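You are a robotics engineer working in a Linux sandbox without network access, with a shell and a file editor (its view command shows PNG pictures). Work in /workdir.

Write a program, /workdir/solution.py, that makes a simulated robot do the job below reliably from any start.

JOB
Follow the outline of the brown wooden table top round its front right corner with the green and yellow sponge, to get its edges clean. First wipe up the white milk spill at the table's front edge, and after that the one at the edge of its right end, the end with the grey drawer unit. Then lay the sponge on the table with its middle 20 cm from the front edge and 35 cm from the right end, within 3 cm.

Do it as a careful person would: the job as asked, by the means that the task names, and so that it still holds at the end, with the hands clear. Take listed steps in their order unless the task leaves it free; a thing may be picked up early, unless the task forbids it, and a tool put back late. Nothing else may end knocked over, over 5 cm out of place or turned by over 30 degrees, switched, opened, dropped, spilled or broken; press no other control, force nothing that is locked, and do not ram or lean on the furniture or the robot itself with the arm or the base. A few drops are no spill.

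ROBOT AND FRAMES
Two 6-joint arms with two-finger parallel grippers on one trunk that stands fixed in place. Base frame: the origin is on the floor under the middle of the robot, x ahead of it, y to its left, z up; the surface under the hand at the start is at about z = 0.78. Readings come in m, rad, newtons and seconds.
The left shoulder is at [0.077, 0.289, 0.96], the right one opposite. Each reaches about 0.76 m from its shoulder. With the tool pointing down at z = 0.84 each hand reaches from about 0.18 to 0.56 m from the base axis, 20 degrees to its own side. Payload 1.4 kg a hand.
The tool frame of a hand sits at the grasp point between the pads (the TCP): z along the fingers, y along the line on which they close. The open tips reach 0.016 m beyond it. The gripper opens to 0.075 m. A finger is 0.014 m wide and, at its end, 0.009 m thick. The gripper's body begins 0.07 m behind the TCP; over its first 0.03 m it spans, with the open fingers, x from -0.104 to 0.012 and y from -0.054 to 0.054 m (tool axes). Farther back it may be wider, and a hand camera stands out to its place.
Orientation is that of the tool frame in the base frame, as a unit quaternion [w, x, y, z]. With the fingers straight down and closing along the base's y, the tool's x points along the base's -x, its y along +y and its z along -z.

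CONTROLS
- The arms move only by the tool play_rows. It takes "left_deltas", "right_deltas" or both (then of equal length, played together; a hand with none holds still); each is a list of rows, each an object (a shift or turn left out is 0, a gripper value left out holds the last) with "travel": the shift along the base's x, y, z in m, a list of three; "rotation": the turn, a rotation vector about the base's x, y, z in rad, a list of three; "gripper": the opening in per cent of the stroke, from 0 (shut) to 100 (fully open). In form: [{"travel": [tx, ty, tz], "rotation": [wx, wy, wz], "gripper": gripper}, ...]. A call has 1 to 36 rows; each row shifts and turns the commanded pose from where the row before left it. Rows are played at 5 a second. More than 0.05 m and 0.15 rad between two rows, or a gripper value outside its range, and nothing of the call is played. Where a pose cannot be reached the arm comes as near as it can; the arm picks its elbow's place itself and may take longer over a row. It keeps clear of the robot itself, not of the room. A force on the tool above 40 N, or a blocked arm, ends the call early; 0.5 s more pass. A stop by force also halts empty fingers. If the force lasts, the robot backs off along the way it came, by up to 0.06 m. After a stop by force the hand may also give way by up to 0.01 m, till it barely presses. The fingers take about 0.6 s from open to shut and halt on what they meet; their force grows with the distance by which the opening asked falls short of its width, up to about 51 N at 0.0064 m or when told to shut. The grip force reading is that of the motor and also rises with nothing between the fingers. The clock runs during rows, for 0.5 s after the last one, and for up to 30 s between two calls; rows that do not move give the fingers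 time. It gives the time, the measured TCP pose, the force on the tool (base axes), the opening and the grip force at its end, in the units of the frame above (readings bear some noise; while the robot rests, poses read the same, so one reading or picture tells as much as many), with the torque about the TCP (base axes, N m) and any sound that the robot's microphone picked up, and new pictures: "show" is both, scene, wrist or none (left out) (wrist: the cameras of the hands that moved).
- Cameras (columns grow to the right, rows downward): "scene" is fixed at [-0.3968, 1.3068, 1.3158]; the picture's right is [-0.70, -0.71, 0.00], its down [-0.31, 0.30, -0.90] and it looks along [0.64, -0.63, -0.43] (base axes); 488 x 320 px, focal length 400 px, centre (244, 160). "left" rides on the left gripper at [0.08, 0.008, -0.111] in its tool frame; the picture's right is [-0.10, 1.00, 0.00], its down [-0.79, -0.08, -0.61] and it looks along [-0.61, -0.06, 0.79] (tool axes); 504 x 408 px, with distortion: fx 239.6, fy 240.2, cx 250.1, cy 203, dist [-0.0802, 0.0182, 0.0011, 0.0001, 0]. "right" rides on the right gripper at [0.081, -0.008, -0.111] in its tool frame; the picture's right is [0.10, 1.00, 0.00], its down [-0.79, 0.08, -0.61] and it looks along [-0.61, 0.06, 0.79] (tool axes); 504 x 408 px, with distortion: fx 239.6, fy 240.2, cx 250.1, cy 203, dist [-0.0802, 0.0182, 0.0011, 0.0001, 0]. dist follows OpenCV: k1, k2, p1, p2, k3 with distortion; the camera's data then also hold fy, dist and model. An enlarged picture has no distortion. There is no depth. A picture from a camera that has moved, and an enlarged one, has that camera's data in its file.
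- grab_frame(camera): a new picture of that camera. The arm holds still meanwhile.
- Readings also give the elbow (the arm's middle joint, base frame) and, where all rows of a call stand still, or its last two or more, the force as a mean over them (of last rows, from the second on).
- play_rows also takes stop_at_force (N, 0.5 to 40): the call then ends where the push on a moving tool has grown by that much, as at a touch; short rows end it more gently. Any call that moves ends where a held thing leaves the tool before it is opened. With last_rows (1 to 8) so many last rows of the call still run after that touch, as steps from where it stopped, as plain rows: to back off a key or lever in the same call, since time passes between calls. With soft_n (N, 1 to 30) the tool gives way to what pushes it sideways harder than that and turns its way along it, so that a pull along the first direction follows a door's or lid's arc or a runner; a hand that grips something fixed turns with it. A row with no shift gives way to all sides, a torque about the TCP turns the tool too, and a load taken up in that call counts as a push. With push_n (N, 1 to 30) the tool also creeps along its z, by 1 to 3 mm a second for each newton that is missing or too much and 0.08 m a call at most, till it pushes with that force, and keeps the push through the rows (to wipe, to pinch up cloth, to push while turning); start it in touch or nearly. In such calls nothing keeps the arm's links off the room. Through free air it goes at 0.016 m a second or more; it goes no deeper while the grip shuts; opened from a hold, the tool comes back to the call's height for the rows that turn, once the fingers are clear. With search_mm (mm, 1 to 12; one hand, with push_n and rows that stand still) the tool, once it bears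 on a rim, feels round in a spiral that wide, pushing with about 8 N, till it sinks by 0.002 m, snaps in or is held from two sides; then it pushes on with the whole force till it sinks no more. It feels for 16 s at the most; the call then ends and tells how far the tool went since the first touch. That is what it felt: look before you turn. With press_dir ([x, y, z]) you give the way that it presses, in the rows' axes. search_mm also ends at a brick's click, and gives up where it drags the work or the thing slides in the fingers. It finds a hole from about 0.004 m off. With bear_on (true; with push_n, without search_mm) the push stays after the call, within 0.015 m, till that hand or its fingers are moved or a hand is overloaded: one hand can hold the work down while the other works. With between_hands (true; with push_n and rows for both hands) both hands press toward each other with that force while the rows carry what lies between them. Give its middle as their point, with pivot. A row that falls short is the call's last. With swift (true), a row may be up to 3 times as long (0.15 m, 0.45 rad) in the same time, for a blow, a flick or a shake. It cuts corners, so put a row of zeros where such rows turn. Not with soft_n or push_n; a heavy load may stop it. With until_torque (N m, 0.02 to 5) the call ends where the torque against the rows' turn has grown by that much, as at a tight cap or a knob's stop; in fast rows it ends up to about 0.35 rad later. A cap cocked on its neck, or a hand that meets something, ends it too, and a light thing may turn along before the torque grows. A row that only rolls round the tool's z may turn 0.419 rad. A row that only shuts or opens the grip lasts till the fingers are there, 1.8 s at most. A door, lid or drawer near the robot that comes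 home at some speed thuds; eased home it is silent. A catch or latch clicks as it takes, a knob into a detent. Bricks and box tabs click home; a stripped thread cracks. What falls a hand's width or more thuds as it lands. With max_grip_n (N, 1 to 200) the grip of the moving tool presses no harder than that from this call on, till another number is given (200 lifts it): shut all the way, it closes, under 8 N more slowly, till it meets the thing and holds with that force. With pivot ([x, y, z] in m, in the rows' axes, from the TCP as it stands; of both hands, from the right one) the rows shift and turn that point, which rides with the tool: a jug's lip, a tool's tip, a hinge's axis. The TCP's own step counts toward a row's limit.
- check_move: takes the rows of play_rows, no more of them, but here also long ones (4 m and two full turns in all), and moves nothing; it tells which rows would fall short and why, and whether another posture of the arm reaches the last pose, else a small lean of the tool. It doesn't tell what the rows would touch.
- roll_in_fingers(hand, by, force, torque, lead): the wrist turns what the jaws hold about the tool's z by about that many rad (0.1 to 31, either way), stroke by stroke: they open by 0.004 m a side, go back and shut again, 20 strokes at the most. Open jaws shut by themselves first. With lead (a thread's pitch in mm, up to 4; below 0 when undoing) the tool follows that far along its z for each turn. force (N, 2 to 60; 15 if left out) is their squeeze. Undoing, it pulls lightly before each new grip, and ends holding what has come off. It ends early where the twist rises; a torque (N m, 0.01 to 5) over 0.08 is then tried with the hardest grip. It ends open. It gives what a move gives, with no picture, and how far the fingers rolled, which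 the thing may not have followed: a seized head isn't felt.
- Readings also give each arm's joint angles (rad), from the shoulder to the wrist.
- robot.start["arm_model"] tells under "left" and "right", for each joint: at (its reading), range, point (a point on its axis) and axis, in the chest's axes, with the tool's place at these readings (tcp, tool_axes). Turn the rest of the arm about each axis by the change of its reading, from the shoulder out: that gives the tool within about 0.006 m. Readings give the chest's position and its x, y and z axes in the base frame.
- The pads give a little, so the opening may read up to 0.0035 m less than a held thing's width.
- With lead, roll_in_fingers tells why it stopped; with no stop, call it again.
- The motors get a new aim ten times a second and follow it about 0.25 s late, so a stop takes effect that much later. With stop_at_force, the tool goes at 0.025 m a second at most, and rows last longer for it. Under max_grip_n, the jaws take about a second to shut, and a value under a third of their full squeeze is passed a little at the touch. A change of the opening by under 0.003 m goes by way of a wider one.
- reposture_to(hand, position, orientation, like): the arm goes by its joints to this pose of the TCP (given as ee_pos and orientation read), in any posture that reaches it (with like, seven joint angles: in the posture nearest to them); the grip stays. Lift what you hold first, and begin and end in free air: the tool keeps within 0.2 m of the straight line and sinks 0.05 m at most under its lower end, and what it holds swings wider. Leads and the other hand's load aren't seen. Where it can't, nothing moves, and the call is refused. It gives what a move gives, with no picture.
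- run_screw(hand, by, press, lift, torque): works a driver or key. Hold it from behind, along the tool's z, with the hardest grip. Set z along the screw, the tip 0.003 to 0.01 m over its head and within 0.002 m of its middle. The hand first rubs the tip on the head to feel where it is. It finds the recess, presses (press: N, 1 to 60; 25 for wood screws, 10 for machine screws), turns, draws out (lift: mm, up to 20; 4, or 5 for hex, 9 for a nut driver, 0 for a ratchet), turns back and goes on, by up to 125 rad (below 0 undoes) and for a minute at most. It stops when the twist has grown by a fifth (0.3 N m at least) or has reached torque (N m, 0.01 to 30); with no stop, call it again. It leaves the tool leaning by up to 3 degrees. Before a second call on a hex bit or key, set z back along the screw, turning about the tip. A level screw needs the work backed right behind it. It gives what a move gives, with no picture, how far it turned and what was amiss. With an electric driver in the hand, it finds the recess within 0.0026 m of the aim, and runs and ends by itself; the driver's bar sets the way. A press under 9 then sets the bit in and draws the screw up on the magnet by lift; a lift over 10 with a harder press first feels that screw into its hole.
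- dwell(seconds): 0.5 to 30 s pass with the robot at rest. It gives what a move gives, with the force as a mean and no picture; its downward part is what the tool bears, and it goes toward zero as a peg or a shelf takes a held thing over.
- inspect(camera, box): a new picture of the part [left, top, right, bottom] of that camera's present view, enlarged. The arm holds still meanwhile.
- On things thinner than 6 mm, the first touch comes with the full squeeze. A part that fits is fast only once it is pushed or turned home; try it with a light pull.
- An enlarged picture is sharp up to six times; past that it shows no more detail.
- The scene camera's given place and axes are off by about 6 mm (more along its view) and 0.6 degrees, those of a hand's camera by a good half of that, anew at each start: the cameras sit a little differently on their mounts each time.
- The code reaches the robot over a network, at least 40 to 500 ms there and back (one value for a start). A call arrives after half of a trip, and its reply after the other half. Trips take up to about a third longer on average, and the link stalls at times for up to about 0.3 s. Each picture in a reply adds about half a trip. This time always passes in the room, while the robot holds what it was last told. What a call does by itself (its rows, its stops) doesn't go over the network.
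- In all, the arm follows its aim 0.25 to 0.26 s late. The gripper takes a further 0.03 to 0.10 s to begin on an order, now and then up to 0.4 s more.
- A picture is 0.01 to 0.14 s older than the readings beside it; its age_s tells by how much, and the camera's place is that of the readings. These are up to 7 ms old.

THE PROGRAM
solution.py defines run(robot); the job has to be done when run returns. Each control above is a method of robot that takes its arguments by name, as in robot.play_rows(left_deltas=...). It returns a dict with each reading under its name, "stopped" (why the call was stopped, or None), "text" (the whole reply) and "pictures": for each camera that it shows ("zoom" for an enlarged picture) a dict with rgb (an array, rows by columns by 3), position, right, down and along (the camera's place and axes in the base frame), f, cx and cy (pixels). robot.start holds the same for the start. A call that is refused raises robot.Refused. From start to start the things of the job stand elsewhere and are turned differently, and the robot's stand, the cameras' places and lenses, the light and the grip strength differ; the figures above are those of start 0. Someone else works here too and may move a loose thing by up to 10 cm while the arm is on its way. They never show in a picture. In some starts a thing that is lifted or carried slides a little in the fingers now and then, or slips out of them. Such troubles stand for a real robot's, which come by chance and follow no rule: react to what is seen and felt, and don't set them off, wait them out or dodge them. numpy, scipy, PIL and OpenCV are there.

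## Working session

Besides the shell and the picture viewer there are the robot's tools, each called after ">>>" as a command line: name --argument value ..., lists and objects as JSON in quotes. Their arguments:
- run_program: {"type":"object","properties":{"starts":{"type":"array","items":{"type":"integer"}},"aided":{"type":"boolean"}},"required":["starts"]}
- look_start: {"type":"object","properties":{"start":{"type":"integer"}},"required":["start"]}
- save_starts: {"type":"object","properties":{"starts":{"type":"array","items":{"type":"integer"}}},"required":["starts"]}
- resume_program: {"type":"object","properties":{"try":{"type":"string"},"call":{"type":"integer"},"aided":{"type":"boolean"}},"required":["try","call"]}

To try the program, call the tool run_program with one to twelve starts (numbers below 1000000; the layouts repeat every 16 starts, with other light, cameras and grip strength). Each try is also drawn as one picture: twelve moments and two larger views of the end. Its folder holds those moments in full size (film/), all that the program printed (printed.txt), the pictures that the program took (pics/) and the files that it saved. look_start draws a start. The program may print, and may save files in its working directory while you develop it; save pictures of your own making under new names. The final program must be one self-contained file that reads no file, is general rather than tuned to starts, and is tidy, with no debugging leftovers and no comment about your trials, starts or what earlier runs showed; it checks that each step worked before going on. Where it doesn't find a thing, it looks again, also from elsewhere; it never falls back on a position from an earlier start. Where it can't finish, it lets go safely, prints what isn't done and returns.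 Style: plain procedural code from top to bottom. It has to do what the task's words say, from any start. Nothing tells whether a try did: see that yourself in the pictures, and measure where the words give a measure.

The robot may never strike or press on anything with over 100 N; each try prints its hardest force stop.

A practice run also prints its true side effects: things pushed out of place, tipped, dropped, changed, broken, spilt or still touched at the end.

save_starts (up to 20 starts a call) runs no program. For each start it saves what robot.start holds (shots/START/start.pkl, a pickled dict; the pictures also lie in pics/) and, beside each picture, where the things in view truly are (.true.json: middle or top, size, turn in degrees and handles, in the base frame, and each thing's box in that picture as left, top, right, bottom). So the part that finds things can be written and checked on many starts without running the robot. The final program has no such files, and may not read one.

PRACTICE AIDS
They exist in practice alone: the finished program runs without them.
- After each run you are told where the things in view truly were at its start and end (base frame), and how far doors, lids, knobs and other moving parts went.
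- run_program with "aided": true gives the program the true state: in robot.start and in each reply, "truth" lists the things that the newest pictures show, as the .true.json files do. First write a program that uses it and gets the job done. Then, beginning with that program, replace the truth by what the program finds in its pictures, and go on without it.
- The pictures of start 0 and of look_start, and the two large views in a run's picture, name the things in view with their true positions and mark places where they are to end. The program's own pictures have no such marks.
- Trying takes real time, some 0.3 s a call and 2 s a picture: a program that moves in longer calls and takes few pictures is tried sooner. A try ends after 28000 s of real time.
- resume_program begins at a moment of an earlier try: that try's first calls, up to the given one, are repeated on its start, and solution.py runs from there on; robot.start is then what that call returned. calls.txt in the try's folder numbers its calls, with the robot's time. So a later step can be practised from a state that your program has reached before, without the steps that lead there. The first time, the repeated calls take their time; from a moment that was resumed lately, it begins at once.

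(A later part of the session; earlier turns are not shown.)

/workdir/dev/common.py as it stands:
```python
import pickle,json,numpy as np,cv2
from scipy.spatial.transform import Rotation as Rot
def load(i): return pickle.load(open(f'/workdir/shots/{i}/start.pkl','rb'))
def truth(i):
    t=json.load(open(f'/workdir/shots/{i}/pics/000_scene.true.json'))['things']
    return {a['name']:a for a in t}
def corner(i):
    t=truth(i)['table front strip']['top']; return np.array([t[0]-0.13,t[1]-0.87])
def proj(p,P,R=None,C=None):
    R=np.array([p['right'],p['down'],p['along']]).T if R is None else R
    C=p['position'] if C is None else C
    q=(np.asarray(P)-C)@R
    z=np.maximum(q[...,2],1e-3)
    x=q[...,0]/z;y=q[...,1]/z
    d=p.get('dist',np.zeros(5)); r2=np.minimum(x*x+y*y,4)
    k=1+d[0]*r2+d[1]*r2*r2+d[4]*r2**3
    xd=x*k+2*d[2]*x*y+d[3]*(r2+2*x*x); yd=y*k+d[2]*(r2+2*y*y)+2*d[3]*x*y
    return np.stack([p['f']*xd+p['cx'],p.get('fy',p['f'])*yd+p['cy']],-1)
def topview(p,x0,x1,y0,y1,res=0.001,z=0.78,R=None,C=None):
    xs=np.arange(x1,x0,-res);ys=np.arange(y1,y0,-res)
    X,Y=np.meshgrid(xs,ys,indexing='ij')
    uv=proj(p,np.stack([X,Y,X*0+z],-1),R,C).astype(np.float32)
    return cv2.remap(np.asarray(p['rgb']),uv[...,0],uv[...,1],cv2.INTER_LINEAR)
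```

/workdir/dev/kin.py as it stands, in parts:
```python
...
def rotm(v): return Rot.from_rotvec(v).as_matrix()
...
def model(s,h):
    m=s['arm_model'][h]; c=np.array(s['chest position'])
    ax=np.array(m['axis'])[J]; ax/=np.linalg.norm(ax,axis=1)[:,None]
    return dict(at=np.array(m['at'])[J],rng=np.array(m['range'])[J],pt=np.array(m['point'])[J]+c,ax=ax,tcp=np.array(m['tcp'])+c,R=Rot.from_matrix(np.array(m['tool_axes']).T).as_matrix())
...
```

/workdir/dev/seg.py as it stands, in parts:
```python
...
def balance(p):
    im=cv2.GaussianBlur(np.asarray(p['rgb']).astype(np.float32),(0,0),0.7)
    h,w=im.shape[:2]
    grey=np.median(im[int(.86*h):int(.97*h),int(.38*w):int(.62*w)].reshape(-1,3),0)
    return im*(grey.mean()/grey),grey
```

```bash
cd /workdir/dev; python3 -c "
from common import *; from seg import *
np.set_printoptions(precision=2,suppress=True)
rows=[]
for i in list(range(16))+list(range(100,160)):
  s=load(i)
  if i>=100 and np.abs(np.array(truth(i)['sponge']['centre'])-truth(i%16)['sponge']['centre']).max()>0: print('diff',i)
  for c in ['left','right']:
    p=s['pictures'][c]
    im,g=balance(p)
    r,gg,b=im.transpose(2,0,1)
    wood=(r-b>0.55*r)&(r>40)
    w=np.median(im[wood],0)
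    raw=np.asarray(p['rgb']).astype(np.float32)
    noise=np.median(np.abs(cv2.Laplacian(raw[...,1],cv2.CV_32F))[wood])
    rows.append((i,c=='left',g.mean(),g[0]/g[2],g[1]/g.mean(),w[0],w[1]/w[0],w[2]/w[0],noise,p['f'],p['rgb'].shape[1]))
A=np.array(rows,float)
print(A.min(0));print(A.max(0))
pick=[A[:,2].argmin(),A[:,2].argmax(),A[:,3].argmin(),A[:,3].argmax(),A[:,5].argmin(),A[:,5].argmax(),A[:,7].argmax(),A[:,8].argmax(),A[:,8].argmin()]
ims=[]
for k in pick:
    print(A[k]); im=np.asarray(load(int(A[k,0]))['pictures']['left' if A[k,1] else 'right']['rgb'])[:,:,::-1]; ims.append(cv2.resize(im,(504,408)))
cv2.imwrite('a.png',np.vstack([np.hstack(ims[r*3:r*3+3]) for r in range(3)]))
"
```

```text
[  0.     0.    27.76   0.7    0.93  88.35   0.61   0.19   2.   239.6
 504.  ]
[159.     1.    67.95   1.6    1.03 223.31   0.69   0.26   4.   239.6
 504.  ]
[ 12.     0.    27.76   0.7    1.02 136.19   0.61   0.22   3.   239.6
 504.  ]
[119.     0.    67.95   0.97   1.03 223.31   0.66   0.26   4.   239.6
 504.  ]
[ 12.     0.    27.76   0.7    1.02 136.19   0.61   0.22   3.   239.6
 504.  ]
[ 10.     1.    38.72   1.6    0.93 119.89   0.69   0.23   3.   239.6
 504.  ]
[149.     1.    31.76   0.95   1.    88.35   0.64   0.19   2.   239.6
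 504.  ]
[119.     0.    67.95   0.97   1.03 223.31   0.66   0.26   4.   239.6
 504.  ]
[119.     0.    67.95   0.97   1.03 223.31   0.66   0.26   4.   239.6
 504.  ]
[  3.     1.    41.18   0.92   1.   132.15   0.65   0.23   4.   239.6
 504.  ]
[ 12.     1.    33.91   0.82   0.99 103.25   0.65   0.22   2.   239.6
 504.  ]
```

View /workdir/dev/a.png

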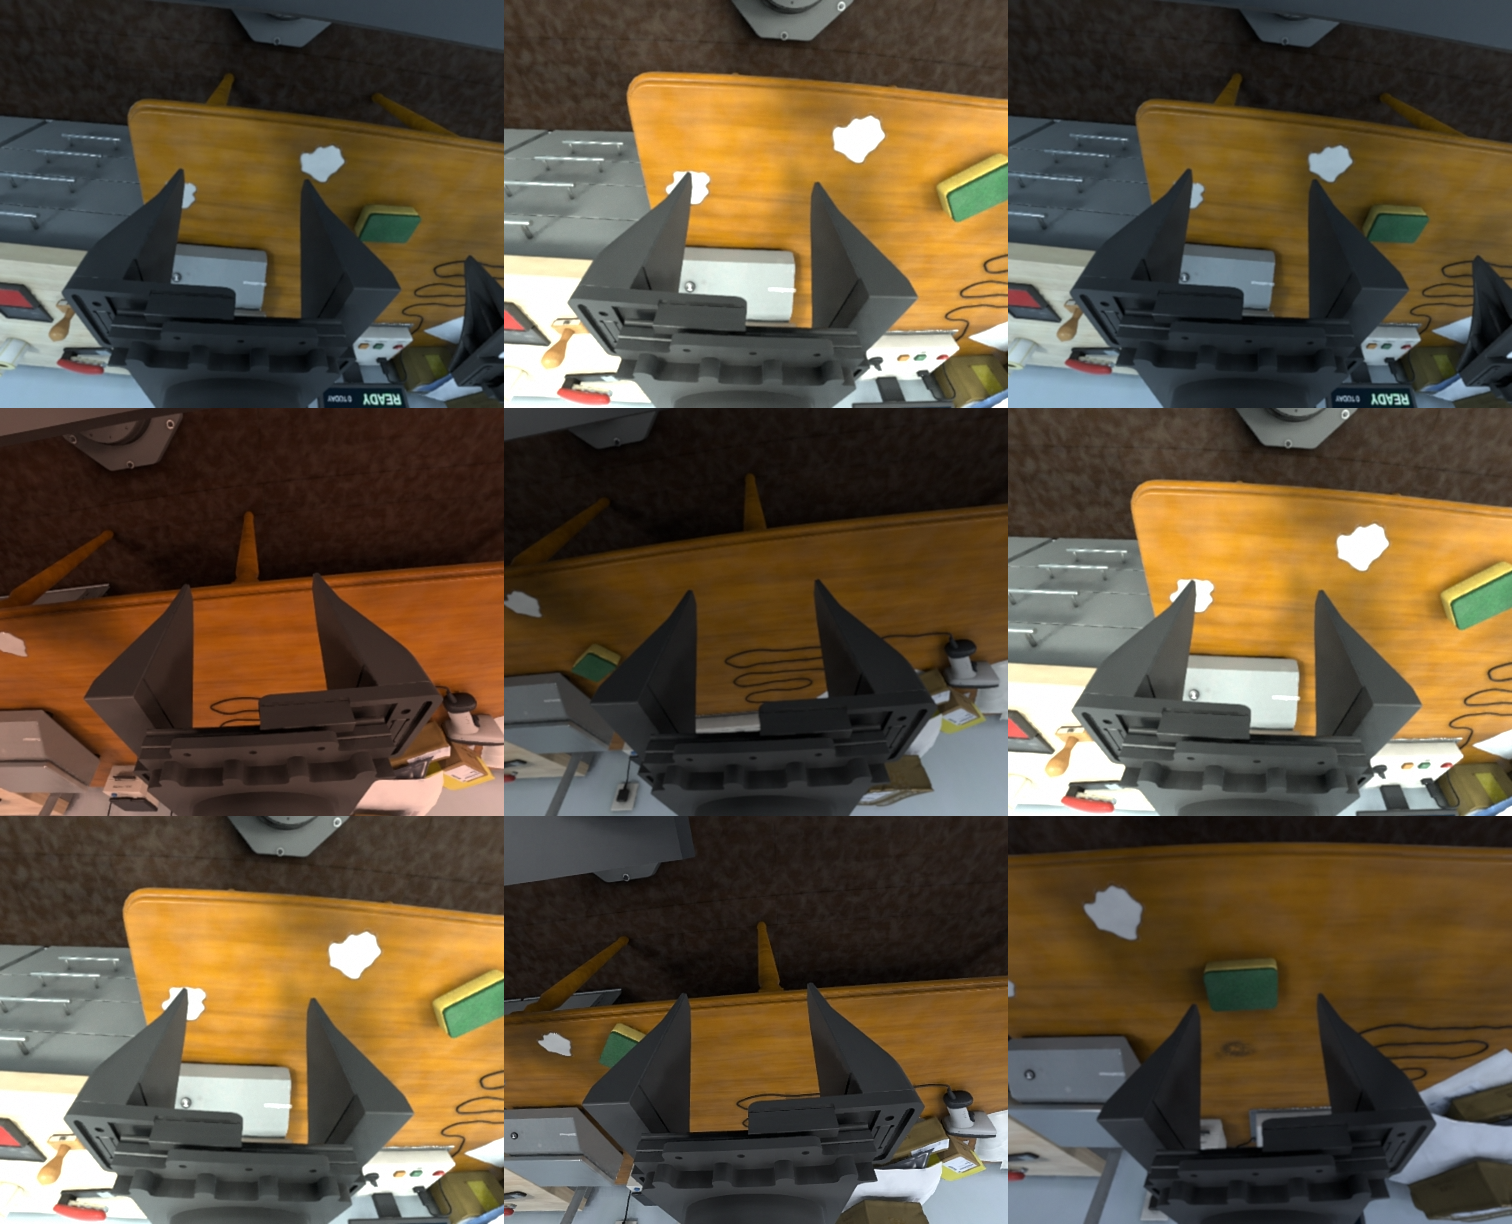

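```bash
cd /workdir/dev; python3 -c "
from common import *; from seg import *
from kin import *
ims=[]
for i,c in [(0,'right'),(0,'left'),(119,'right'),(12,'right'),(9,'left'),(14,'right')]:
  s=load(i);p=s['pictures'][c]
  w,x,y,z=s[c+'_orientation'];R=Rot.from_quat([x,y,z,w]).as_matrix();P=np.array(s[c+'_ee_pos'])
  print(R.T@(p['position']-P),R.T@p['along'])
  im=np.ascontiguousarray(np.asarray(p['rgb'])[:,:,::-1])
  im=np.clip(im*1.5,0,255).astype(np.uint8)
  for sg in (-1,1):
    a=0.0375
    pts=np.array([[0.007,a,0.016],[-0.007,a,0.016],[0.007,a+0.009,0.016],[-0.007,a+0.009,0.016],[0.012,a,-0.05],[0.012,a+0.03,-0.05],[-0.02,a+0.045,-0.05],[-0.08,a,-0.07]])*[1,sg,1]
    for u in proj(p,pts@R.T+P): cv2.circle(im,tuple(int(v) for v in u),2,(0,255,0),-1)
  ims.append(im)
cv2.imwrite('a.png',np.vstack([np.hstack(ims[r*3:r*3+3]) for r in range(2)]))
"
```

```text
[ 0.07971675 -0.00785312 -0.11096701] [-0.60942806  0.06026002  0.79041224]
[ 0.08025852  0.0086132  -0.11099438] [-0.60943921 -0.06072002  0.79056882]
[ 0.07959604 -0.00840699 -0.11126924] [-0.6077471   0.05909231  0.7918903 ]
[ 0.08115184 -0.00845872 -0.111072  ] [-0.60837671  0.05785817  0.79154877]
[ 0.08096305  0.00856758 -0.11058283] [-0.6090092  -0.05942506  0.79087108]
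[ 0.08088171 -0.00889442 -0.11125488] [-0.60887793  0.05927258  0.79106622]
```

View /workdir/dev/a.png

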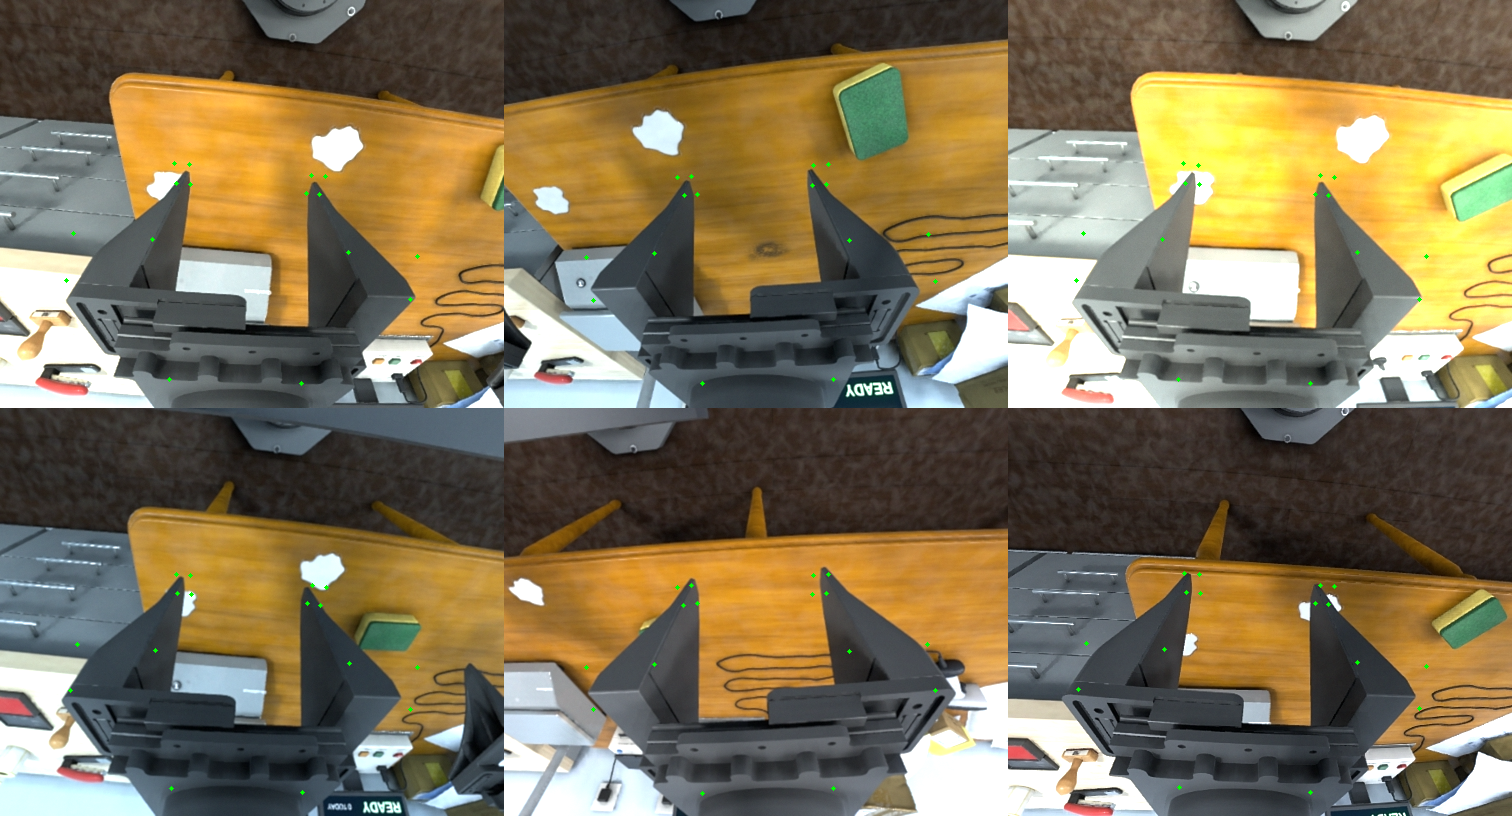

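```bash
cd /workdir/dev; cat > seg.py <<'E'
import numpy as np,cv2
from scipy.spatial.transform import Rotation as Rot
from common import proj
def balance(p):
    im=cv2.GaussianBlur(np.asarray(p['rgb']).astype(np.float32),(0,0),0.7)
    h,w=im.shape[:2]
    grey=np.median(im[int(.86*h):int(.97*h),int(.38*w):int(.62*w)].reshape(-1,3),0)
    return im*(grey.mean()/grey),grey
def tool(r,h):
    w,x,y,z=r[h+'_orientation']
    return np.array(r[h+'_ee_pos']),Rot.from_quat([x,y,z,w]).as_matrix()
def rays(p,uv):
    K=np.array([[p['f'],0,p['cx']],[0,p.get('fy',p['f']),p['cy']],[0,0,1]])
    if len(uv)==0: return np.zeros((0,3))
    n=cv2.undistortPointsIter(np.asarray(uv,float).reshape(-1,1,2),K,np.asarray(p.get('dist',np.zeros(5)),float),None,None,(3,20,1e-6)).reshape(-1,2)
    return np.c_[n,np.ones(len(n))]
def onplane(d,C,R,z):
    w=d@R.T
    t=(z-C[2])/np.minimum(w[:,2],-1e-3)
    return C[:2]+w[:,:2]*t[:,None]
def grow(m,n): return cv2.dilate(m.astype(np.uint8),cv2.getStructuringElement(cv2.MORPH_ELLIPSE,(2*n+1,2*n+1)))>0
def outline(m):
    cs,_=cv2.findContours(m.astype(np.uint8),cv2.RETR_EXTERNAL,cv2.CHAIN_APPROX_NONE)
    return np.vstack([c[:,0] for c in cs]) if cs else np.zeros((0,2),int)
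def features(r,h,dbg=False):
    p=r['pictures'][h];im,g=balance(p);g=g.mean()
    P,T=tool(r,h);C=p['position'];R=np.array([p['right'],p['down'],p['along']]).T
    R=Rot.from_matrix(R).as_matrix()
    red,grn,blu=im.transpose(2,0,1)
    wood=(blu<0.43*red)&(grn>0.48*red)&(grn<0.78*red)&(red>0.9*g)
    green=(grn>1.15*red)&(grn>1.15*blu)&(grn>0.5*g)
    lvl=np.median(red[wood])
    white=(blu>0.62*red)&(blu>0.7*lvl)&~green
    zone=np.zeros(wood.shape,np.uint8);a=r[h+'_gripper_width']/2
    for sg in(-1,1):
        pts=np.array([[0.005,a,0.016],[0.005,a+0.005,0.016],[-0.02,a+0.045,-0.05],[-0.09,a,-0.07],[-0.09,a+0.04,-0.07]])*[1,sg,1]
        cv2.fillConvexPoly(zone,cv2.convexHull(proj(p,pts@T.T+P).astype(np.int32)),1)
    zone[285:,60:440]=1
    hand=grow(zone,14)&~wood&~green&(im.max(2)<2.2*g+10)
    hand=cv2.morphologyEx(hand.astype(np.uint8),cv2.MORPH_OPEN,np.ones((3,3),np.uint8))>0
    blind=grow(hand,4);blind[:3]=blind[-3:]=True;blind[:,:3]=blind[:,-3:]=True
    F=dict(C=C,R=R,P=P,T=T,h=h,q=np.array(r[h+'_joint angles']))
    # edges
    wd=cv2.morphologyEx(wood.astype(np.uint8),cv2.MORPH_CLOSE,np.ones((3,3),np.uint8))
    wd=cv2.morphologyEx(wd,cv2.MORPH_OPEN,np.ones((3,3),np.uint8))
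    n,lab,st,_=cv2.connectedComponentsWithStats(wd)
    wd=np.isin(lab,[k for k in range(1,n) if st[k,4]>1500])
    uv=outline(wd);uv=uv[~blind[uv[:,1],uv[:,0]]]
    sm=cv2.GaussianBlur(wd.astype(np.float32),(0,0),2.5)
    gr=np.stack([cv2.Sobel(sm,cv2.CV_32F,1,0)[uv[:,1],uv[:,0]],cv2.Sobel(sm,cv2.CV_32F,0,1)[uv[:,1],uv[:,0]]],1)
    gr/=np.linalg.norm(gr,axis=1)[:,None]+1e-9
    uv=uv-0.5*gr
    d=rays(p,uv);X=onplane(d,C,R,0.768)
    tan=onplane(rays(p,uv+gr[:,::-1]*[1,-1]),C,R,0.768)-X;ins=onplane(rays(p,uv+gr),C,R,0.768)-X
    nr=tan[:,::-1]*[1,-1];nr*=np.sign((nr*ins).sum(1))[:,None];nr/=np.linalg.norm(nr,axis=1)[:,None]+1e-12
    near=np.linalg.norm(X-C[:2],axis=1)<0.65
    for name,a0 in(('front',0),('end',np.pi/2)):
        ok=near&(nr@[np.cos(a0),np.sin(a0)]>0.85)
        best=(0,None)
        if ok.sum()>20:
          for an in a0+np.radians(np.arange(-15,15.1,0.5)):
            nn=np.array([np.cos(an),np.sin(an)]);o=X[ok]@nn
            so=np.sort(o);cnt=np.searchsorted(so,so+0.005)-np.arange(len(so));k=cnt.argmax()
            if cnt[k]>best[0]: best=(cnt[k],np.flatnonzero(ok)[np.abs(o-so[k]-0.0025)<0.003])
        if best[0]>=35:
            F[name]=d[best[1]];F[name+'_uv']=uv[best[1]]
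    F['spills']=[]
    n,lab,st,_=cv2.connectedComponentsWithStats((white&~hand).astype(np.uint8))
    for k in range(1,n):
        if not 30<st[k,4]<15000: continue
        m=lab==k;ring=grow(m,5)&~grow(m,3)
        if (grow(m,2)&blind).any() or wood[ring].mean()<0.9: continue
        u=outline(m);F['spills'].append(rays(p,u))
    n,lab,st,_=cv2.connectedComponentsWithStats(cv2.morphologyEx(green.astype(np.uint8),cv2.MORPH_OPEN,np.ones((3,3),np.uint8)))
    if n>1:
        k=1+st[1:,4].argmax()
        if st[k,4]>250:
            u=outline(lab==k);u=u[~blind[u[:,1],u[:,0]]];F['green']=rays(p,u);F['green_uv']=u
    if dbg:
        o=np.clip(im,0,255).astype(np.uint8)[:,:,::-1].copy();o[hand]=o[hand]//2+np.array([60,0,60],np.uint8)
        for nm,col in(('front_uv',(0,0,255)),('end_uv',(255,0,0)),('green_uv',(255,255,0))):
            if nm in F:
                u=np.round(F[nm]).astype(int);o[u[:,1],u[:,0]]=col
        for s in F['spills']:
            u=np.round(proj(p,s@R.T+C)).astype(int);o[u[:,1],u[:,0]]=(0,255,0)
        F['dbg']=o
    return F
E
python3 -c "
from common import *; from seg import *
L=pickle.load(open('../runs/003_start5/log.pkl','rb'))
ims=[features(r,c,True)['dbg'] for t,r in L if t=='view' for c,p in r['pictures'].items()]
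ims=ims[1:18:2]
cv2.imwrite('a.png',np.vstack([np.hstack(ims[r*3:r*3+3]) for r in range(3)]))
"
```

```text
(no output)
```

View /workdir/dev/a.png

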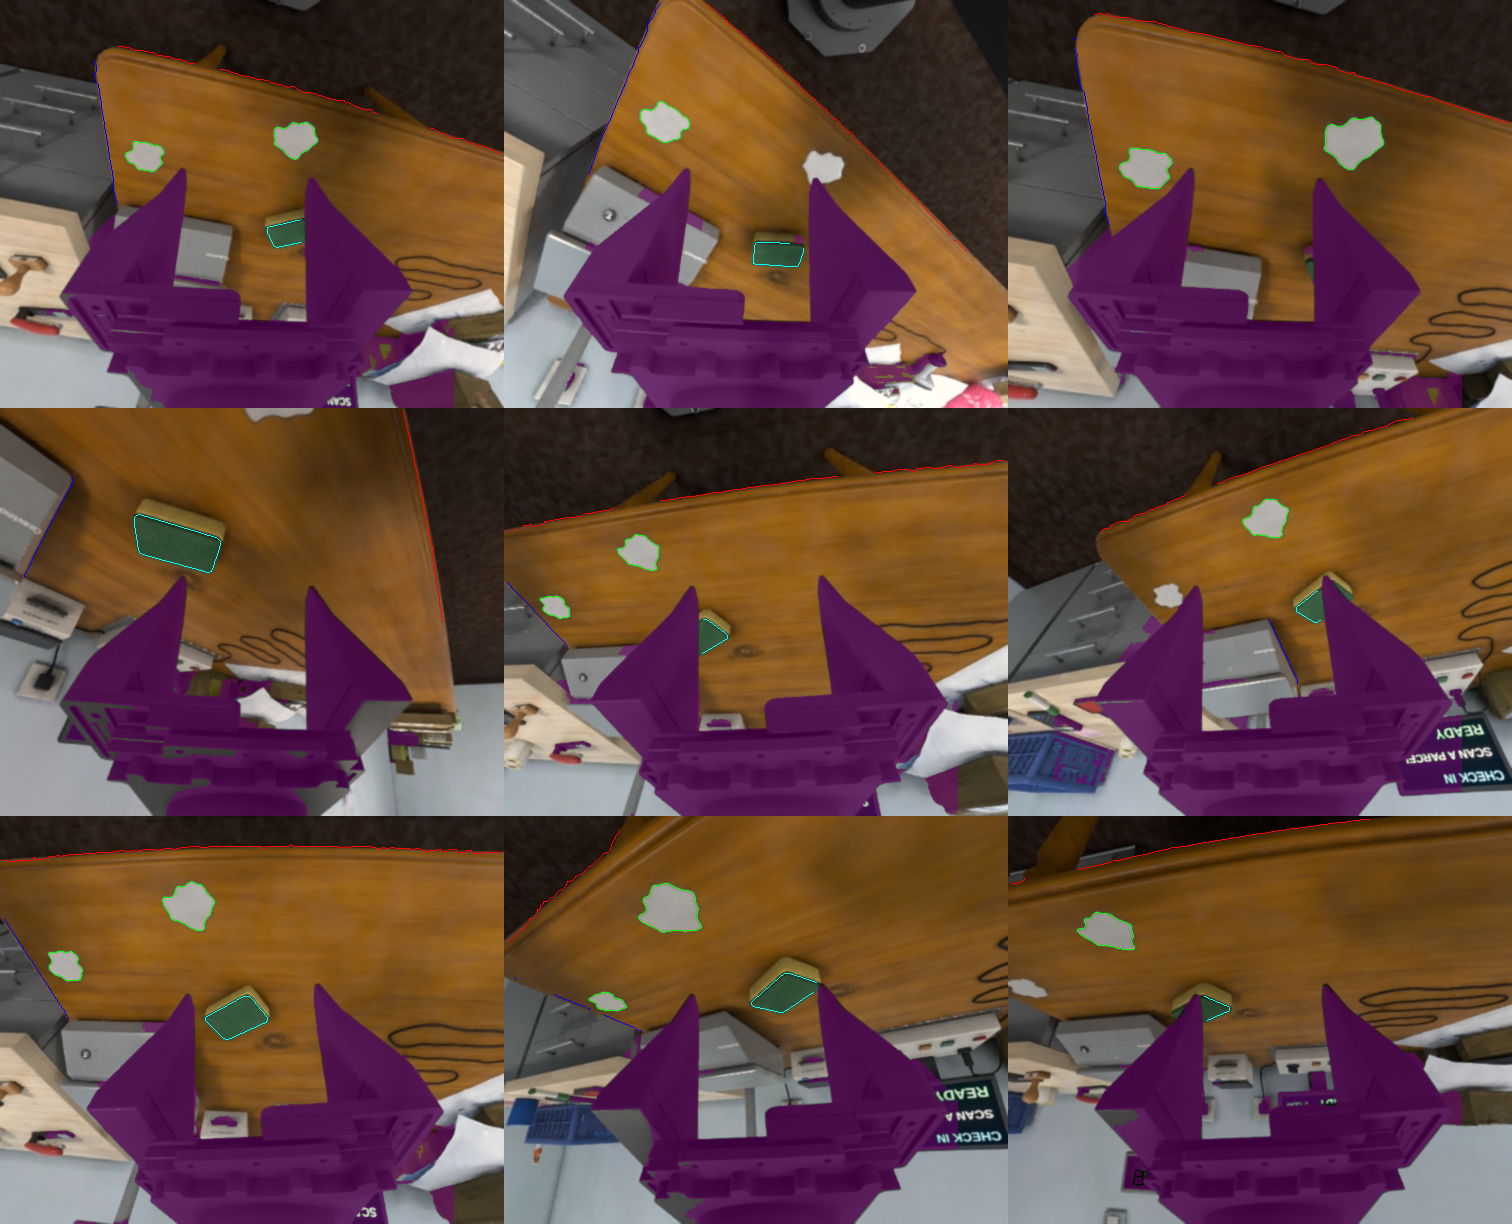

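```bash
cd /workdir/dev; cat > fit0.py <<'E'
from common import *; from seg import *; from kin import *
from scipy.optimize import least_squares
from scipy.sparse import lil_matrix
import sys
np.set_printoptions(precision=1,suppress=True,linewidth=200)
def centroid(X):
    x,y=X.T;x2,y2=np.roll(x,-1),np.roll(y,-1);c=x*y2-x2*y
    return np.array([((x+x2)*c).sum(),((y+y2)*c).sum()])/(3*c.sum())
def sdf(X,c,a,hl,hw,rr):
    q=np.abs((X-c)@np.array([[np.cos(a),-np.sin(a)],[np.sin(a),np.cos(a)]]))-[hl-rr,hw-rr]
    return np.linalg.norm(np.maximum(q,0),axis=1)+np.minimum(q.max(1),0)-rr
views=[]
def thin(d,n): return d[np.linspace(0,len(d)-1,min(n,len(d))).astype(int)]
for run in sys.argv[1:]:
    L=pickle.load(open(f'../runs/{run}/log.pkl','rb'));i=int(run.split('start')[1])%16
    c=corner(i);sp=truth(i)['sponge'];k=np.array(sp['corners'])[:,:2]
    e=k[1]-k[0]-k[3]+k[2];e2=k[2]-k[1]-k[0]+k[3]
    e=e if np.linalg.norm(e)>np.linalg.norm(e2) else e2
    for t,r in L:
        for h in r.get('pictures',{}):
            if h=='scene':continue
            F=features(r,h);F.update(run=run,c=c,sc=k.mean(0),sa=np.arctan2(e[1],e[0]),m=model(L[0][1],h))
            if 'end' in F and abs(np.median(onplane(F['end'],F['C'],F['R'],0.77)[:,1])-c[1])>0.08: del F['end']
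            F['sp']=[]
            for s in F['spills']:
                x=centroid(onplane(s,F['C'],F['R'],0.781))-c
                for j,ref in enumerate([(0.07,0.32),(0.16,0.065)]):
                    if np.linalg.norm(x-ref)<0.08: F['sp'].append((j,s))
            for nm in('front','end','green'):
                if nm in F: F[nm]=thin(F[nm],24)
            views.append(F)
def res_view(F,x,G):
    C=F['C']+x[:3];R=rotm(x[3:])@F['R'];out=[x[:3]/0.012,x[3:]/0.08]
    prof=[(G[4],0.779),(G[5],0.768),(G[6],0.755)]
    for nm,ax in(('front',0),('end',1)):
        if nm in F:
            out.append(np.max([onplane(F[nm],C,R,z)[:,ax]-F['c'][ax]-o for o,z in prof],0)/0.002)
    for j,s in F['sp']: out.append((centroid(onplane(s,C,R,0.781))-F['c']-G[2*j:2*j+2])/0.0007)
    if 'green' in F:
        out.append(np.min([sdf(onplane(F['green'],C,R,z),F['sc'],F['sa'],G[7],G[8],G[9]) for z in(0.812,G[10])],0)/0.0015)
    return np.concatenate(out)
G0=np.array([0.07,0.32,0.16,0.065,0.01,0,0,0.045,0.03,0.007,0.806])
n=len(views)
def f(x): return np.concatenate([(x[:11]-G0)/0.02]+[res_view(F,x[11+6*i:17+6*i],x[:11]) for i,F in enumerate(views)])
x0=np.r_[G0,np.zeros(6*n)]
sp=lil_matrix((len(f(x0)),len(x0)));sp[:,:11]=1;o=11
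for i,F in enumerate(views):
    k=len(res_view(F,np.zeros(6),G0));sp[o:o+k,11+6*i:17+6*i]=1;o+=k
from scipy.optimize._numdiff import approx_derivative,group_columns
grp=group_columns(sp)
jac=lambda x:approx_derivative(f,x,method='2-point',abs_step=1e-6,sparsity=(sp,grp)).toarray()
x=least_squares(f,x0,jac,max_nfev=15).x
x=least_squares(f,x,jac,loss='soft_l1',max_nfev=30).x
print('G',x[:11]*1000)
for i,F in enumerate(views):
    e=x[11+6*i:17+6*i];F['e']=e;r=res_view(F,e,x[:11])
    tcp=e[:3]+(rotm(e[3:])-np.eye(3))@(F['P']-F['C'])
    print(F['run'][-7:],F['h'][0],F['q'][J],'dC',e[:3]*1000,'dTCP',tcp*1000,'rot',np.degrees(e[3:]),'tool',np.degrees(F['T'].T@e[3:]),'rms %.2f'%np.sqrt((r[6:]**2).mean()),'end' in F,len(F['sp']),'green' in F)
pickle.dump((views,x[:11]),open('views.pkl','wb'))
E
time python3 fit0.py 003_start0 003_start5 003_start16 003_start21
```

```text
G [ 74.  306.7 148.5 107.5  56.   43.6  16.5  33.   18.5   0.  794.8]
_start0 r [0.5 0.2 1.6 1.3 1.6 0.5] dC [ 15.1   9.4 -36.7] dTCP [ 15.   10.5 -36.7] rot [0.4 0.  0.3] tool [-0.4  0.  -0.3] rms 6.62 True 1 False
_start0 l [0.6 0.3 1.5 1.3 1.6 0.6] dC [ 16.3   7.7 -21.5] dTCP [ 16.9   8.1 -21.1] rot [ 0.3 -0.3 -0.2] tool [-0.3 -0.3  0.2] rms 4.34 True 2 True
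_start0 r [0.6 0.2 1.6 1.4 1.6 0.6] dC [ 18.9  27.1 -26.5] dTCP [ 17.7  24.7 -27.5] rot [-1.6  0.6  0.6] tool [ 1.6  0.6 -0.6] rms 6.93 True 0 True
_start0 r [0.9 0.3 1.2 1.5 1.7 0.9] dC [ 26.3   4.9 -29.4] dTCP [ 23.6   4.2 -32.6] rot [-1.   1.7  0.5] tool [ 0.8  1.7 -0.7] rms 6.74 True 2 True
_start0 r [ 0.1 -0.   1.8  1.4  1.6  0.1] dC [ 17.6  35.4 -43.7] dTCP [ 17.   36.8 -44. ] rot [0.5 0.3 0.3] tool [-0.5  0.3 -0.3] rms 8.34 True 2 False
_start0 r [ 0.6  0.4  1.3  1.5  1.6 -0. ] dC [ 14.3  12.2 -34.6] dTCP [ 12.4  13.4 -35. ] rot [0.5 0.9 0.2] tool [-0.9  0.4 -0.2] rms 6.14 True 2 True
_start0 r [0.5 0.3 1.4 1.4 1.6 1.1] dC [ 10.1   4.5 -41.2] dTCP [  9.6   5.9 -42. ] rot [0.6 0.3 0.2] tool [-0.3  0.6 -0.2] rms 5.79 True 2 False
_start0 r [0.5 0.4 1.6 1.2 1.6 0.5] dC [ 12.4   8.6 -31.9] dTCP [ 12.2   9.6 -31.9] rot [0.4 0.1 0.1] tool [-0.4  0.1 -0.1] rms 6.08 True 1 False
_start0 r [0.6 0.  2.1 0.6 1.7 0.2] dC [29.9 29.2  6.8] dTCP [20.9 26.9 -6.9] rot [-1.9  6.7  0.1] tool [-0.5  7.   0.1] rms 11.21 True 2 True
_start0 r [0.8 0.5 1.5 0.7 1.6 0.1] dC [ 30.6 137.6 -59.1] dTCP [ 30.8 133.3 -64.1] rot [-3.7 -0.2  0.1] tool [ 2.7  2.2 -1.4] rms 13.42 False 0 True
_start0 r [ 0.1 -0.3  2.4  0.7  1.6  0.1] dC [ 20.7  34.2 -30. ] dTCP [ 20.   35.7 -30.9] rot [0.5 0.5 0.4] tool [-0.7  0.5 -0.1] rms 8.29 True 1 False
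_start0 l [0.4 0.1 1.7 1.4 1.6 0.4] dC [ 21.3   5.9 -21.5] dTCP [ 21.7   5.2 -21.2] rot [ 0.  -0.3 -0.5] tool [-0.  -0.3  0.5] rms 4.38 True 2 True
_start0 l [0.9 0.3 1.1 1.5 1.8 0.9] dC [ 18.6   4.9 -27.6] dTCP [ 19.6   6.9 -26.6] rot [ 0.8 -0.6  0.4] tool [-0.9 -0.6 -0.2] rms 5.66 True 2 True
_start0 l [0.9 0.4 1.1 1.5 1.7 0.8] dC [ 19.5   6.3 -27.2] dTCP [ 20.8   8.4 -26.2] rot [ 0.8 -0.7  0.5] tool [-0.9 -0.6 -0.3] rms 5.60 True 2 True
_start0 l [0.6 0.4 1.3 1.5 1.6 1.2] dC [  8.5  18.3 -16. ] dTCP [ 10.6  15.7 -15.5] rot [-1.1 -1.  -0.4] tool [ 1.4 -0.2  0.4] rms 4.42 False 1 True
_start0 l [ 0.7  0.5  1.1  1.5  1.6 -0.2] dC [ 16.3  18.6 -18. ] dTCP [ 23.8  18.9 -14.8] rot [-1.4 -1.8  3.4] tool [-0.5 -2.3 -3.4] rms 9.59 False 1 True
_start0 l [0.6 0.5 1.5 1.2 1.6 0.6] dC [ 13.8  10.4 -17.5] dTCP [ 14.1  10.2 -17.3] rot [ 0.2 -0.2 -0.3] tool [-0.2 -0.2  0.3] rms 3.97 True 2 True
_start0 l [0.7 0.1 1.9 0.7 1.7 0.3] dC [  1.7   5.5 -10.5] dTCP [ 4.7 10.3 -8.8] rot [ 0.7 -1.2  2.1] tool [-1.8 -0.9 -1.4] rms 3.57 True 2 True
_start0 l [0.8 0.4 1.5 0.7 1.6 0.1] dC [  38.7 -256.3 -176. ] dTCP [  37.1 -258.2 -175.5] rot [-0.7  0.3 -0.8] tool [ 1.  -0.2  0.4] rms 138.23 True 0 True
_start0 l [ 0.6 -0.3  2.3  0.7  1.8  0.5] dC [ 19.9  11.9 -13.7] dTCP [ 20.3   8.5 -12.3] rot [-1.7 -0.5 -0.7] tool [ 1.8 -0.5 -0.1] rms 3.88 False 1 True
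_start5 r [0.5 0.3 1.4 1.4 1.6 0.6] dC [ 23.3  25.7 -32.6] dTCP [ 22.4  30.4 -32.9] rot [-1.   0.1  4.7] tool [ 1.   0.1 -4.7] rms 7.98 True 0 False
_start5 l [0.6 0.3 1.5 1.3 1.6 0.5] dC [ 28.1 -22.6 -20.4] dTCP [ 29.7 -23.5 -19.2] rot [ 0.  -0.9 -0.6] tool [-0.  -0.9  0.6] rms 4.15 True 1 True
_start5 r [0.6 0.5 1.2 1.5 1.6 0.6] dC [ 22.9   7.2 -40.9] dTCP [ 23.1  14.5 -40. ] rot [ 0.1 -0.6  5. ] tool [-0.1 -0.6 -5. ] rms 6.06 True 0 True
_start5 r [0.7 0.5 1.1 1.5 1.6 0.7] dC [ 26.    2.  -42.9] dTCP [ 25.8   9.7 -42.2] rot [-0.3 -0.5  5.4] tool [-0.  -0.5 -5.4] rms 5.90 True 2 True
_start5 r [0.3 0.2 1.5 1.4 1.6 0.3] dC [ 18.2  38.8 -40.2] dTCP [ 17.7  42.5 -40.3] rot [-1.2  0.   4.4] tool [ 1.3 -0.1 -4.4] rms 8.86 True 2 False
_start5 r [0.5 0.5 1.1 1.5 1.6 0.1] dC [ 26.6  15.6 -39.9] dTCP [ 22.1  22.5 -39.9] rot [0.4 0.2 5.2] tool [-0.5  0.1 -5.2] rms 6.56 True 1 True
_start5 r [0.5 0.6 1.  1.5 1.6 0.3] dC [ 19.3  11.4 -42.9] dTCP [ 17.4  19.8 -41.9] rot [ 0.4 -0.6  5.6] tool [-0.3 -0.6 -5.6] rms 6.21 True 2 True
_start5 r [0.5 0.7 1.2 1.3 1.6 0.6] dC [ 22.   11.4 -33.2] dTCP [ 20.7  17.1 -33.6] rot [-0.5  0.2  4.8] tool [ 0.5  0.3 -4.8] rms 6.53 True 2 False
_start5 r [0.6 0.3 1.7 0.7 1.7 0.3] dC [ 100.8  -46.9 -170.9] dTCP [  95.6  -36.8 -171.4] rot [-0.4  0.   5.7] tool [-1.9  0.2 -5.4] rms 91.50 True 2 True
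_start5 r [0.8 0.8 0.9 0.9 1.6 0.1] dC [ 49.6  -6.8 -34.1] dTCP [ 41.2   0.5 -35.4] rot [-1.2 -0.4  5.8] tool [-1.6  0.5 -5.7] rms 7.31 False 0 True
_start5 r [ 0.3 -0.1  2.2  0.6  1.7  0.3] dC [12.  49.5  0.6] dTCP [10.1 45.5 -2.9] rot [-3.8  1.5  0.4] tool [ 3.3  1.5 -1.9] rms 15.45 True 2 True
_start5 l [0.2 0.2 1.6 1.4 1.6 0.2] dC [ 38.5 -17.6 -21.1] dTCP [ 38.5 -21.  -20.8] rot [-0.9 -0.1 -1.1] tool [ 0.9 -0.1  1.1] rms 4.09 True 2 True
_start5 l [0.7 0.3 1.2 1.5 1.7 0.7] dC [ 28.6 -21.7 -25.8] dTCP [ 29.5 -23.7 -24.5] rot [ 0.  -0.7 -1.1] tool [ 0.2 -0.7  1.1] rms 5.20 True 2 True
_start5 l [0.7 0.5 1.1 1.5 1.6 0.5] dC [ 29.2 -14.5 -26.3] dTCP [ 29.5 -15.4 -25.8] rot [-0.3 -0.2 -0.2] tool [ 0.3 -0.3  0.2] rms 2.36 False 1 True
_start5 l [0.4 0.5 1.1 1.5 1.6 1. ] dC [ 44.5  -8.8 -53.2] dTCP [ 47.3 -11.8 -52.4] rot [-0.3 -0.7 -2. ] tool [ 0.6 -0.5  2. ] rms 8.26 False 1 True
_start5 l [0.4 0.5 1.1 1.5 1.6 0.5] dC [ 28.3 -16.4 -23.3] dTCP [ 29.5 -17.8 -22.4] rot [ 0.2 -0.6 -1.2] tool [-0.1 -0.6  1.2] rms 4.67 True 2 True
_start5 l [0.4 0.6 1.3 1.2 1.6 0.4] dC [ 23.5 -13.9 -16.6] dTCP [ 24.9 -16.  -15.4] rot [-0.1 -0.8 -1.3] tool [ 0.1 -0.8  1.3] rms 2.98 True 2 True
_start5 l [0.5 0.2 1.9 0.6 1.6 0.1] dC [ 27.6 -10.5 -11.7] dTCP [ 26.6 -14.8 -10.1] rot [-1.5 -0.1 -1.3] tool [ 1.8 -0.7  0.6] rms 3.93 True 2 True
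_start5 l [ 0.6  0.5  1.5  0.7  1.5 -0.1] dC [ 34.5 -17.1 -29.7] dTCP [ 35.4 -19.8 -24.8] rot [-1.7 -1.6 -0.6] tool [ 0.5 -2.3  0.4] rms 6.61 True 1 True
_start5 l [ 0.3 -0.2  2.2  0.7  1.7  0.3] dC [ 44.8 -40.9   0.4] dTCP [ 42.  -38.5  -4.6] rot [1.9 2.3 0. ] tool [-1.8  2.3  0.7] rms 5.29 False 1 True
start16 r [0.5 0.2 1.7 1.3 1.6 0.5] dC [ 19.   11.4 -40.2] dTCP [ 18.9  12.4 -40.1] rot [ 0.4 -0.   0.2] tool [-0.4 -0.  -0.2] rms 6.76 True 1 False
start16 l [0.7 0.2 1.4 1.5 1.6 0.7] dC [ 21.7   0.2 -28.1] dTCP [ 23.2   1.8 -27.1] rot [ 0.9 -0.8 -0.1] tool [-0.9 -0.8  0.1] rms 5.00 True 2 True
start16 r [0.6 0.2 1.6 1.4 1.6 0.6] dC [ 22.5  29.4 -25.8] dTCP [ 20.9  27.1 -27. ] rot [-1.7  0.8  0.7] tool [ 1.7  0.8 -0.6] rms 7.22 True 0 True
start16 r [0.9 0.3 1.1 1.5 1.8 0.9] dC [ 25.5  10.2 -30.7] dTCP [ 23.5   9.1 -33.2] rot [-1.4  1.2  0.6] tool [ 1.2  1.2 -0.9] rms 7.09 True 2 True
start16 r [ 0.1 -0.   1.8  1.4  1.6  0.1] dC [ 21.3  34.7 -47. ] dTCP [ 20.9  35.8 -47.2] rot [0.5 0.2 0.1] tool [-0.5  0.2 -0.1] rms 8.23 True 2 False
start16 r [ 0.6  0.4  1.3  1.5  1.6 -0. ] dC [ 17.9  13.4 -38. ] dTCP [ 16.4  14.4 -38.4] rot [ 0.7  0.9 -0.2] tool [-1.   0.4  0.2] rms 6.15 True 2 True
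start16 r [0.5 0.3 1.4 1.4 1.6 1.1] dC [ 13.2   3.  -43.6] dTCP [ 12.8   4.4 -44.3] rot [0.6 0.3 0.2] tool [-0.3  0.6 -0.2] rms 5.77 True 2 False
start16 r [0.5 0.4 1.6 1.2 1.6 0.5] dC [ 16.3   8.5 -34.3] dTCP [ 16.1   9.4 -34.3] rot [ 0.4  0.1 -0. ] tool [-0.4  0.1  0. ] rms 6.04 True 1 False
start16 r [0.6 0.  2.  0.6 1.7 0.2] dC [32.4 29.4  3. ] dTCP [24.  28.1 -9.6] rot [-1.8  6.1  0.5] tool [-0.6  6.3 -0.4] rms 11.43 True 2 True
start16 r [0.8 0.5 1.5 0.7 1.6 0.1] dC [ 29.1 123.5 -58.7] dTCP [ 29.4 121.4 -61. ] rot [-3.2 -1.5  1. ] tool [ 2.6  0.9 -2.4] rms 11.33 False 0 True
start16 r [ 0.1 -0.3  2.4  0.7  1.6  0.1] dC [ 25.3  34.7 -32.5] dTCP [ 24.7  35.8 -33.4] rot [0.6 0.5 0.2] tool [-0.6  0.5  0.1] rms 8.27 True 1 False
start16 l [0.4 0.1 1.7 1.4 1.6 0.4] dC [ 23.2   0.  -21.2] dTCP [ 23.5   0.3 -21. ] rot [ 0.5 -0.2 -0.5] tool [-0.5 -0.2  0.5] rms 4.40 True 2 True
start16 l [0.9 0.3 1.1 1.5 1.8 0.9] dC [ 21.6   0.3 -30. ] dTCP [ 22.6   2.8 -28.9] rot [ 1.1 -0.6  0.5] tool [-1.2 -0.6 -0.2] rms 5.63 True 2 True
start16 l [0.9 0.3 1.1 1.5 1.8 0.8] dC [ 21.5   0.9 -30.1] dTCP [ 22.7   3.5 -28.9] rot [ 1.1 -0.7  0.5] tool [-1.2 -0.7 -0.3] rms 5.57 True 2 True
start16 l [0.6 0.4 1.3 1.5 1.6 1.2] dC [ 13.3  14.6 -18.4] dTCP [ 15.4  12.4 -17.7] rot [-0.9 -1.  -0.4] tool [ 1.3 -0.3  0.4] rms 4.12 False 1 True
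start16 l [ 0.7  0.5  1.1  1.5  1.6 -0.2] dC [ 35.2 -27.  -66.1] dTCP [ 36.8 -26.9 -65.4] rot [ 0.1 -0.9 -0.1] tool [-0.7 -0.5  0.1] rms 10.37 False 1 False
start16 l [0.6 0.5 1.5 1.2 1.6 0.6] dC [ 16.3   6.1 -20.6] dTCP [ 16.4   6.2 -20.5] rot [ 0.3 -0.1 -0.4] tool [-0.4 -0.1  0.4] rms 3.90 True 2 True
start16 l [0.7 0.1 2.  0.7 1.7 0.3] dC [  3.2   0.3 -11.5] dTCP [  6.    5.3 -10.2] rot [ 0.9 -1.   2.1] tool [-1.9 -0.8 -1.4] rms 3.52 True 2 True
start16 l [0.8 0.4 1.5 0.7 1.6 0.1] dC [  48.  -196.8 -175.5] dTCP [  43.9 -203.4 -172.1] rot [-5.   2.7 -0.7] tool [ 5.4 -1.2 -1.8] rms 62.32 True 0 True
start16 l [ 0.6 -0.3  2.3  0.7  1.8  0.5] dC [ 23.4   9.1 -16.3] dTCP [ 23.8   5.5 -15. ] rot [-1.8 -0.5 -0.7] tool [ 2.  -0.5 -0.1] rms 3.89 False 1 True
start21 r [0.5 0.2 1.6 1.3 1.6 0.5] dC [ 26.8  26.3 -36.8] dTCP [ 25.7  30.4 -37.3] rot [-1.3  0.2  4.8] tool [ 1.3  0.2 -4.8] rms 8.17 True 0 False
start21 l [0.5 0.2 1.6 1.3 1.6 0.5] dC [ 27.8 -18.7 -15.2] dTCP [ 28.9 -22.3 -14.1] rot [-1.1 -0.6 -1. ] tool [ 1.1 -0.6  1. ] rms 4.32 True 1 True
start21 r [0.6 0.5 1.2 1.5 1.6 0.6] dC [ 22.2   5.5 -41.5] dTCP [ 22.6  13.3 -40.3] rot [ 0.  -0.9  5.4] tool [-0.1 -0.8 -5.4] rms 6.24 True 0 True
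start21 r [0.7 0.5 1.1 1.5 1.6 0.7] dC [ 25.    1.3 -43.2] dTCP [ 24.8   9.7 -42.3] rot [-0.6 -0.7  6. ] tool [ 0.1 -0.6 -6.1] rms 6.21 True 2 True
start21 r [0.3 0.2 1.5 1.4 1.6 0.3] dC [ 18.2  39.2 -38.2] dTCP [ 17.5  43.3 -38.4] rot [-1.5  0.   5. ] tool [ 1.5 -0.1 -5. ] rms 9.08 True 2 False
start21 r [0.5 0.5 1.1 1.5 1.6 0.1] dC [ 27.2  14.9 -37.8] dTCP [ 22.2  22.4 -37.8] rot [0.3 0.2 5.7] tool [-0.5  0.1 -5.7] rms 6.68 True 1 True
start21 r [0.5 0.5 1.1 1.5 1.6 0.3] dC [ 19.9   9.4 -42.8] dTCP [ 17.9  18.5 -41.6] rot [ 0.4 -0.7  6.1] tool [-0.3 -0.7 -6.1] rms 6.46 True 2 True
start21 r [0.5 0.7 1.1 1.3 1.6 0.6] dC [ 25.    7.5 -34.7] dTCP [ 23.4  15.2 -35.1] rot [-0.6  0.1  6.2] tool [ 0.6  0.2 -6.2] rms 6.90 True 2 False
start21 r [0.6 0.3 1.7 0.7 1.7 0.3] dC [ 100.   -48.  -167.9] dTCP [  94.5  -37.2 -168.4] rot [-0.4  0.1  6. ] tool [-2.1  0.2 -5.7] rms 92.56 True 2 True
start21 r [0.8 0.8 0.9 1.  1.6 0.1] dC [ 48.2  -8.2 -30.5] dTCP [ 39.4  -0.8 -32. ] rot [-1.3 -0.4  6. ] tool [-1.6  0.5 -6. ] rms 7.27 False 0 True
start21 r [ 0.3 -0.1  2.2  0.6  1.7  0.3] dC [ 9.1 50.5 -0.7] dTCP [ 7.9 46.4 -3.1] rot [-4.3  0.9  0.6] tool [ 3.7  1.  -2.3] rms 15.25 True 2 True
start21 l [0.2 0.2 1.6 1.4 1.6 0.2] dC [ 40.6 -17.7 -25.1] dTCP [ 39.5 -24.2 -25.1] rot [-2.2  0.4 -1.5] tool [2.2 0.4 1.5] rms 4.86 True 2 True
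start21 l [0.7 0.3 1.1 1.5 1.7 0.7] dC [ 24.8 -19.5 -21.4] dTCP [ 25.5 -22.8 -20.1] rot [-0.5 -0.7 -1.4] tool [ 0.8 -0.7  1.2] rms 5.65 True 2 True
start21 l [0.7 0.5 1.  1.5 1.6 0.5] dC [ 24.9 -15.8 -21.4] dTCP [ 25.5 -16.6 -20.6] rot [-0.3 -0.4 -0.1] tool [ 0.3 -0.4  0.1] rms 2.93 False 1 True
start21 l [0.4 0.5 1.1 1.5 1.6 1. ] dC [ 44.2 -11.  -53.3] dTCP [ 47.2 -14.5 -52.5] rot [-0.4 -0.8 -2.2] tool [ 0.8 -0.5  2.2] rms 8.35 False 1 True
start21 l [0.4 0.5 1.1 1.5 1.6 0.6] dC [ 24.5 -17.1 -15.7] dTCP [ 26.2 -19.1 -14.6] rot [ 0.  -0.8 -1.5] tool [ 0.1 -0.8  1.5] rms 5.18 True 2 True
start21 l [0.4 0.6 1.3 1.2 1.6 0.4] dC [ 19.8 -10.8 -11.8] dTCP [ 21.1 -14.7 -10.4] rot [-0.9 -0.8 -1.5] tool [ 0.9 -0.8  1.5] rms 3.11 True 2 True
start21 l [0.5 0.2 1.9 0.6 1.6 0.1] dC [21.1 -9.2 -8.2] dTCP [ 20.1 -14.1  -6.2] rot [-1.6 -0.3 -1.6] tool [ 1.9 -0.9  0.9] rms 3.95 True 2 True
start21 l [ 0.6  0.5  1.5  0.7  1.5 -0.1] dC [ 30.3 -16.6 -24.9] dTCP [ 30.5 -19.9 -20.2] rot [-1.4 -1.7 -1.2] tool [ 0.5 -2.2  1. ] rms 6.38 True 1 True
start21 l [ 0.3 -0.2  2.2  0.6  1.7  0.2] dC [ 116.8 -171.5 -172.5] dTCP [ 116.8 -165.9 -173.2] rot [-0.8  0.4  3.1] tool [-0.6  0.3 -3.2] rms 36.36 False 1 True
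real	0m39.767s
user	0m45.572s
sys	0m8.064s
```

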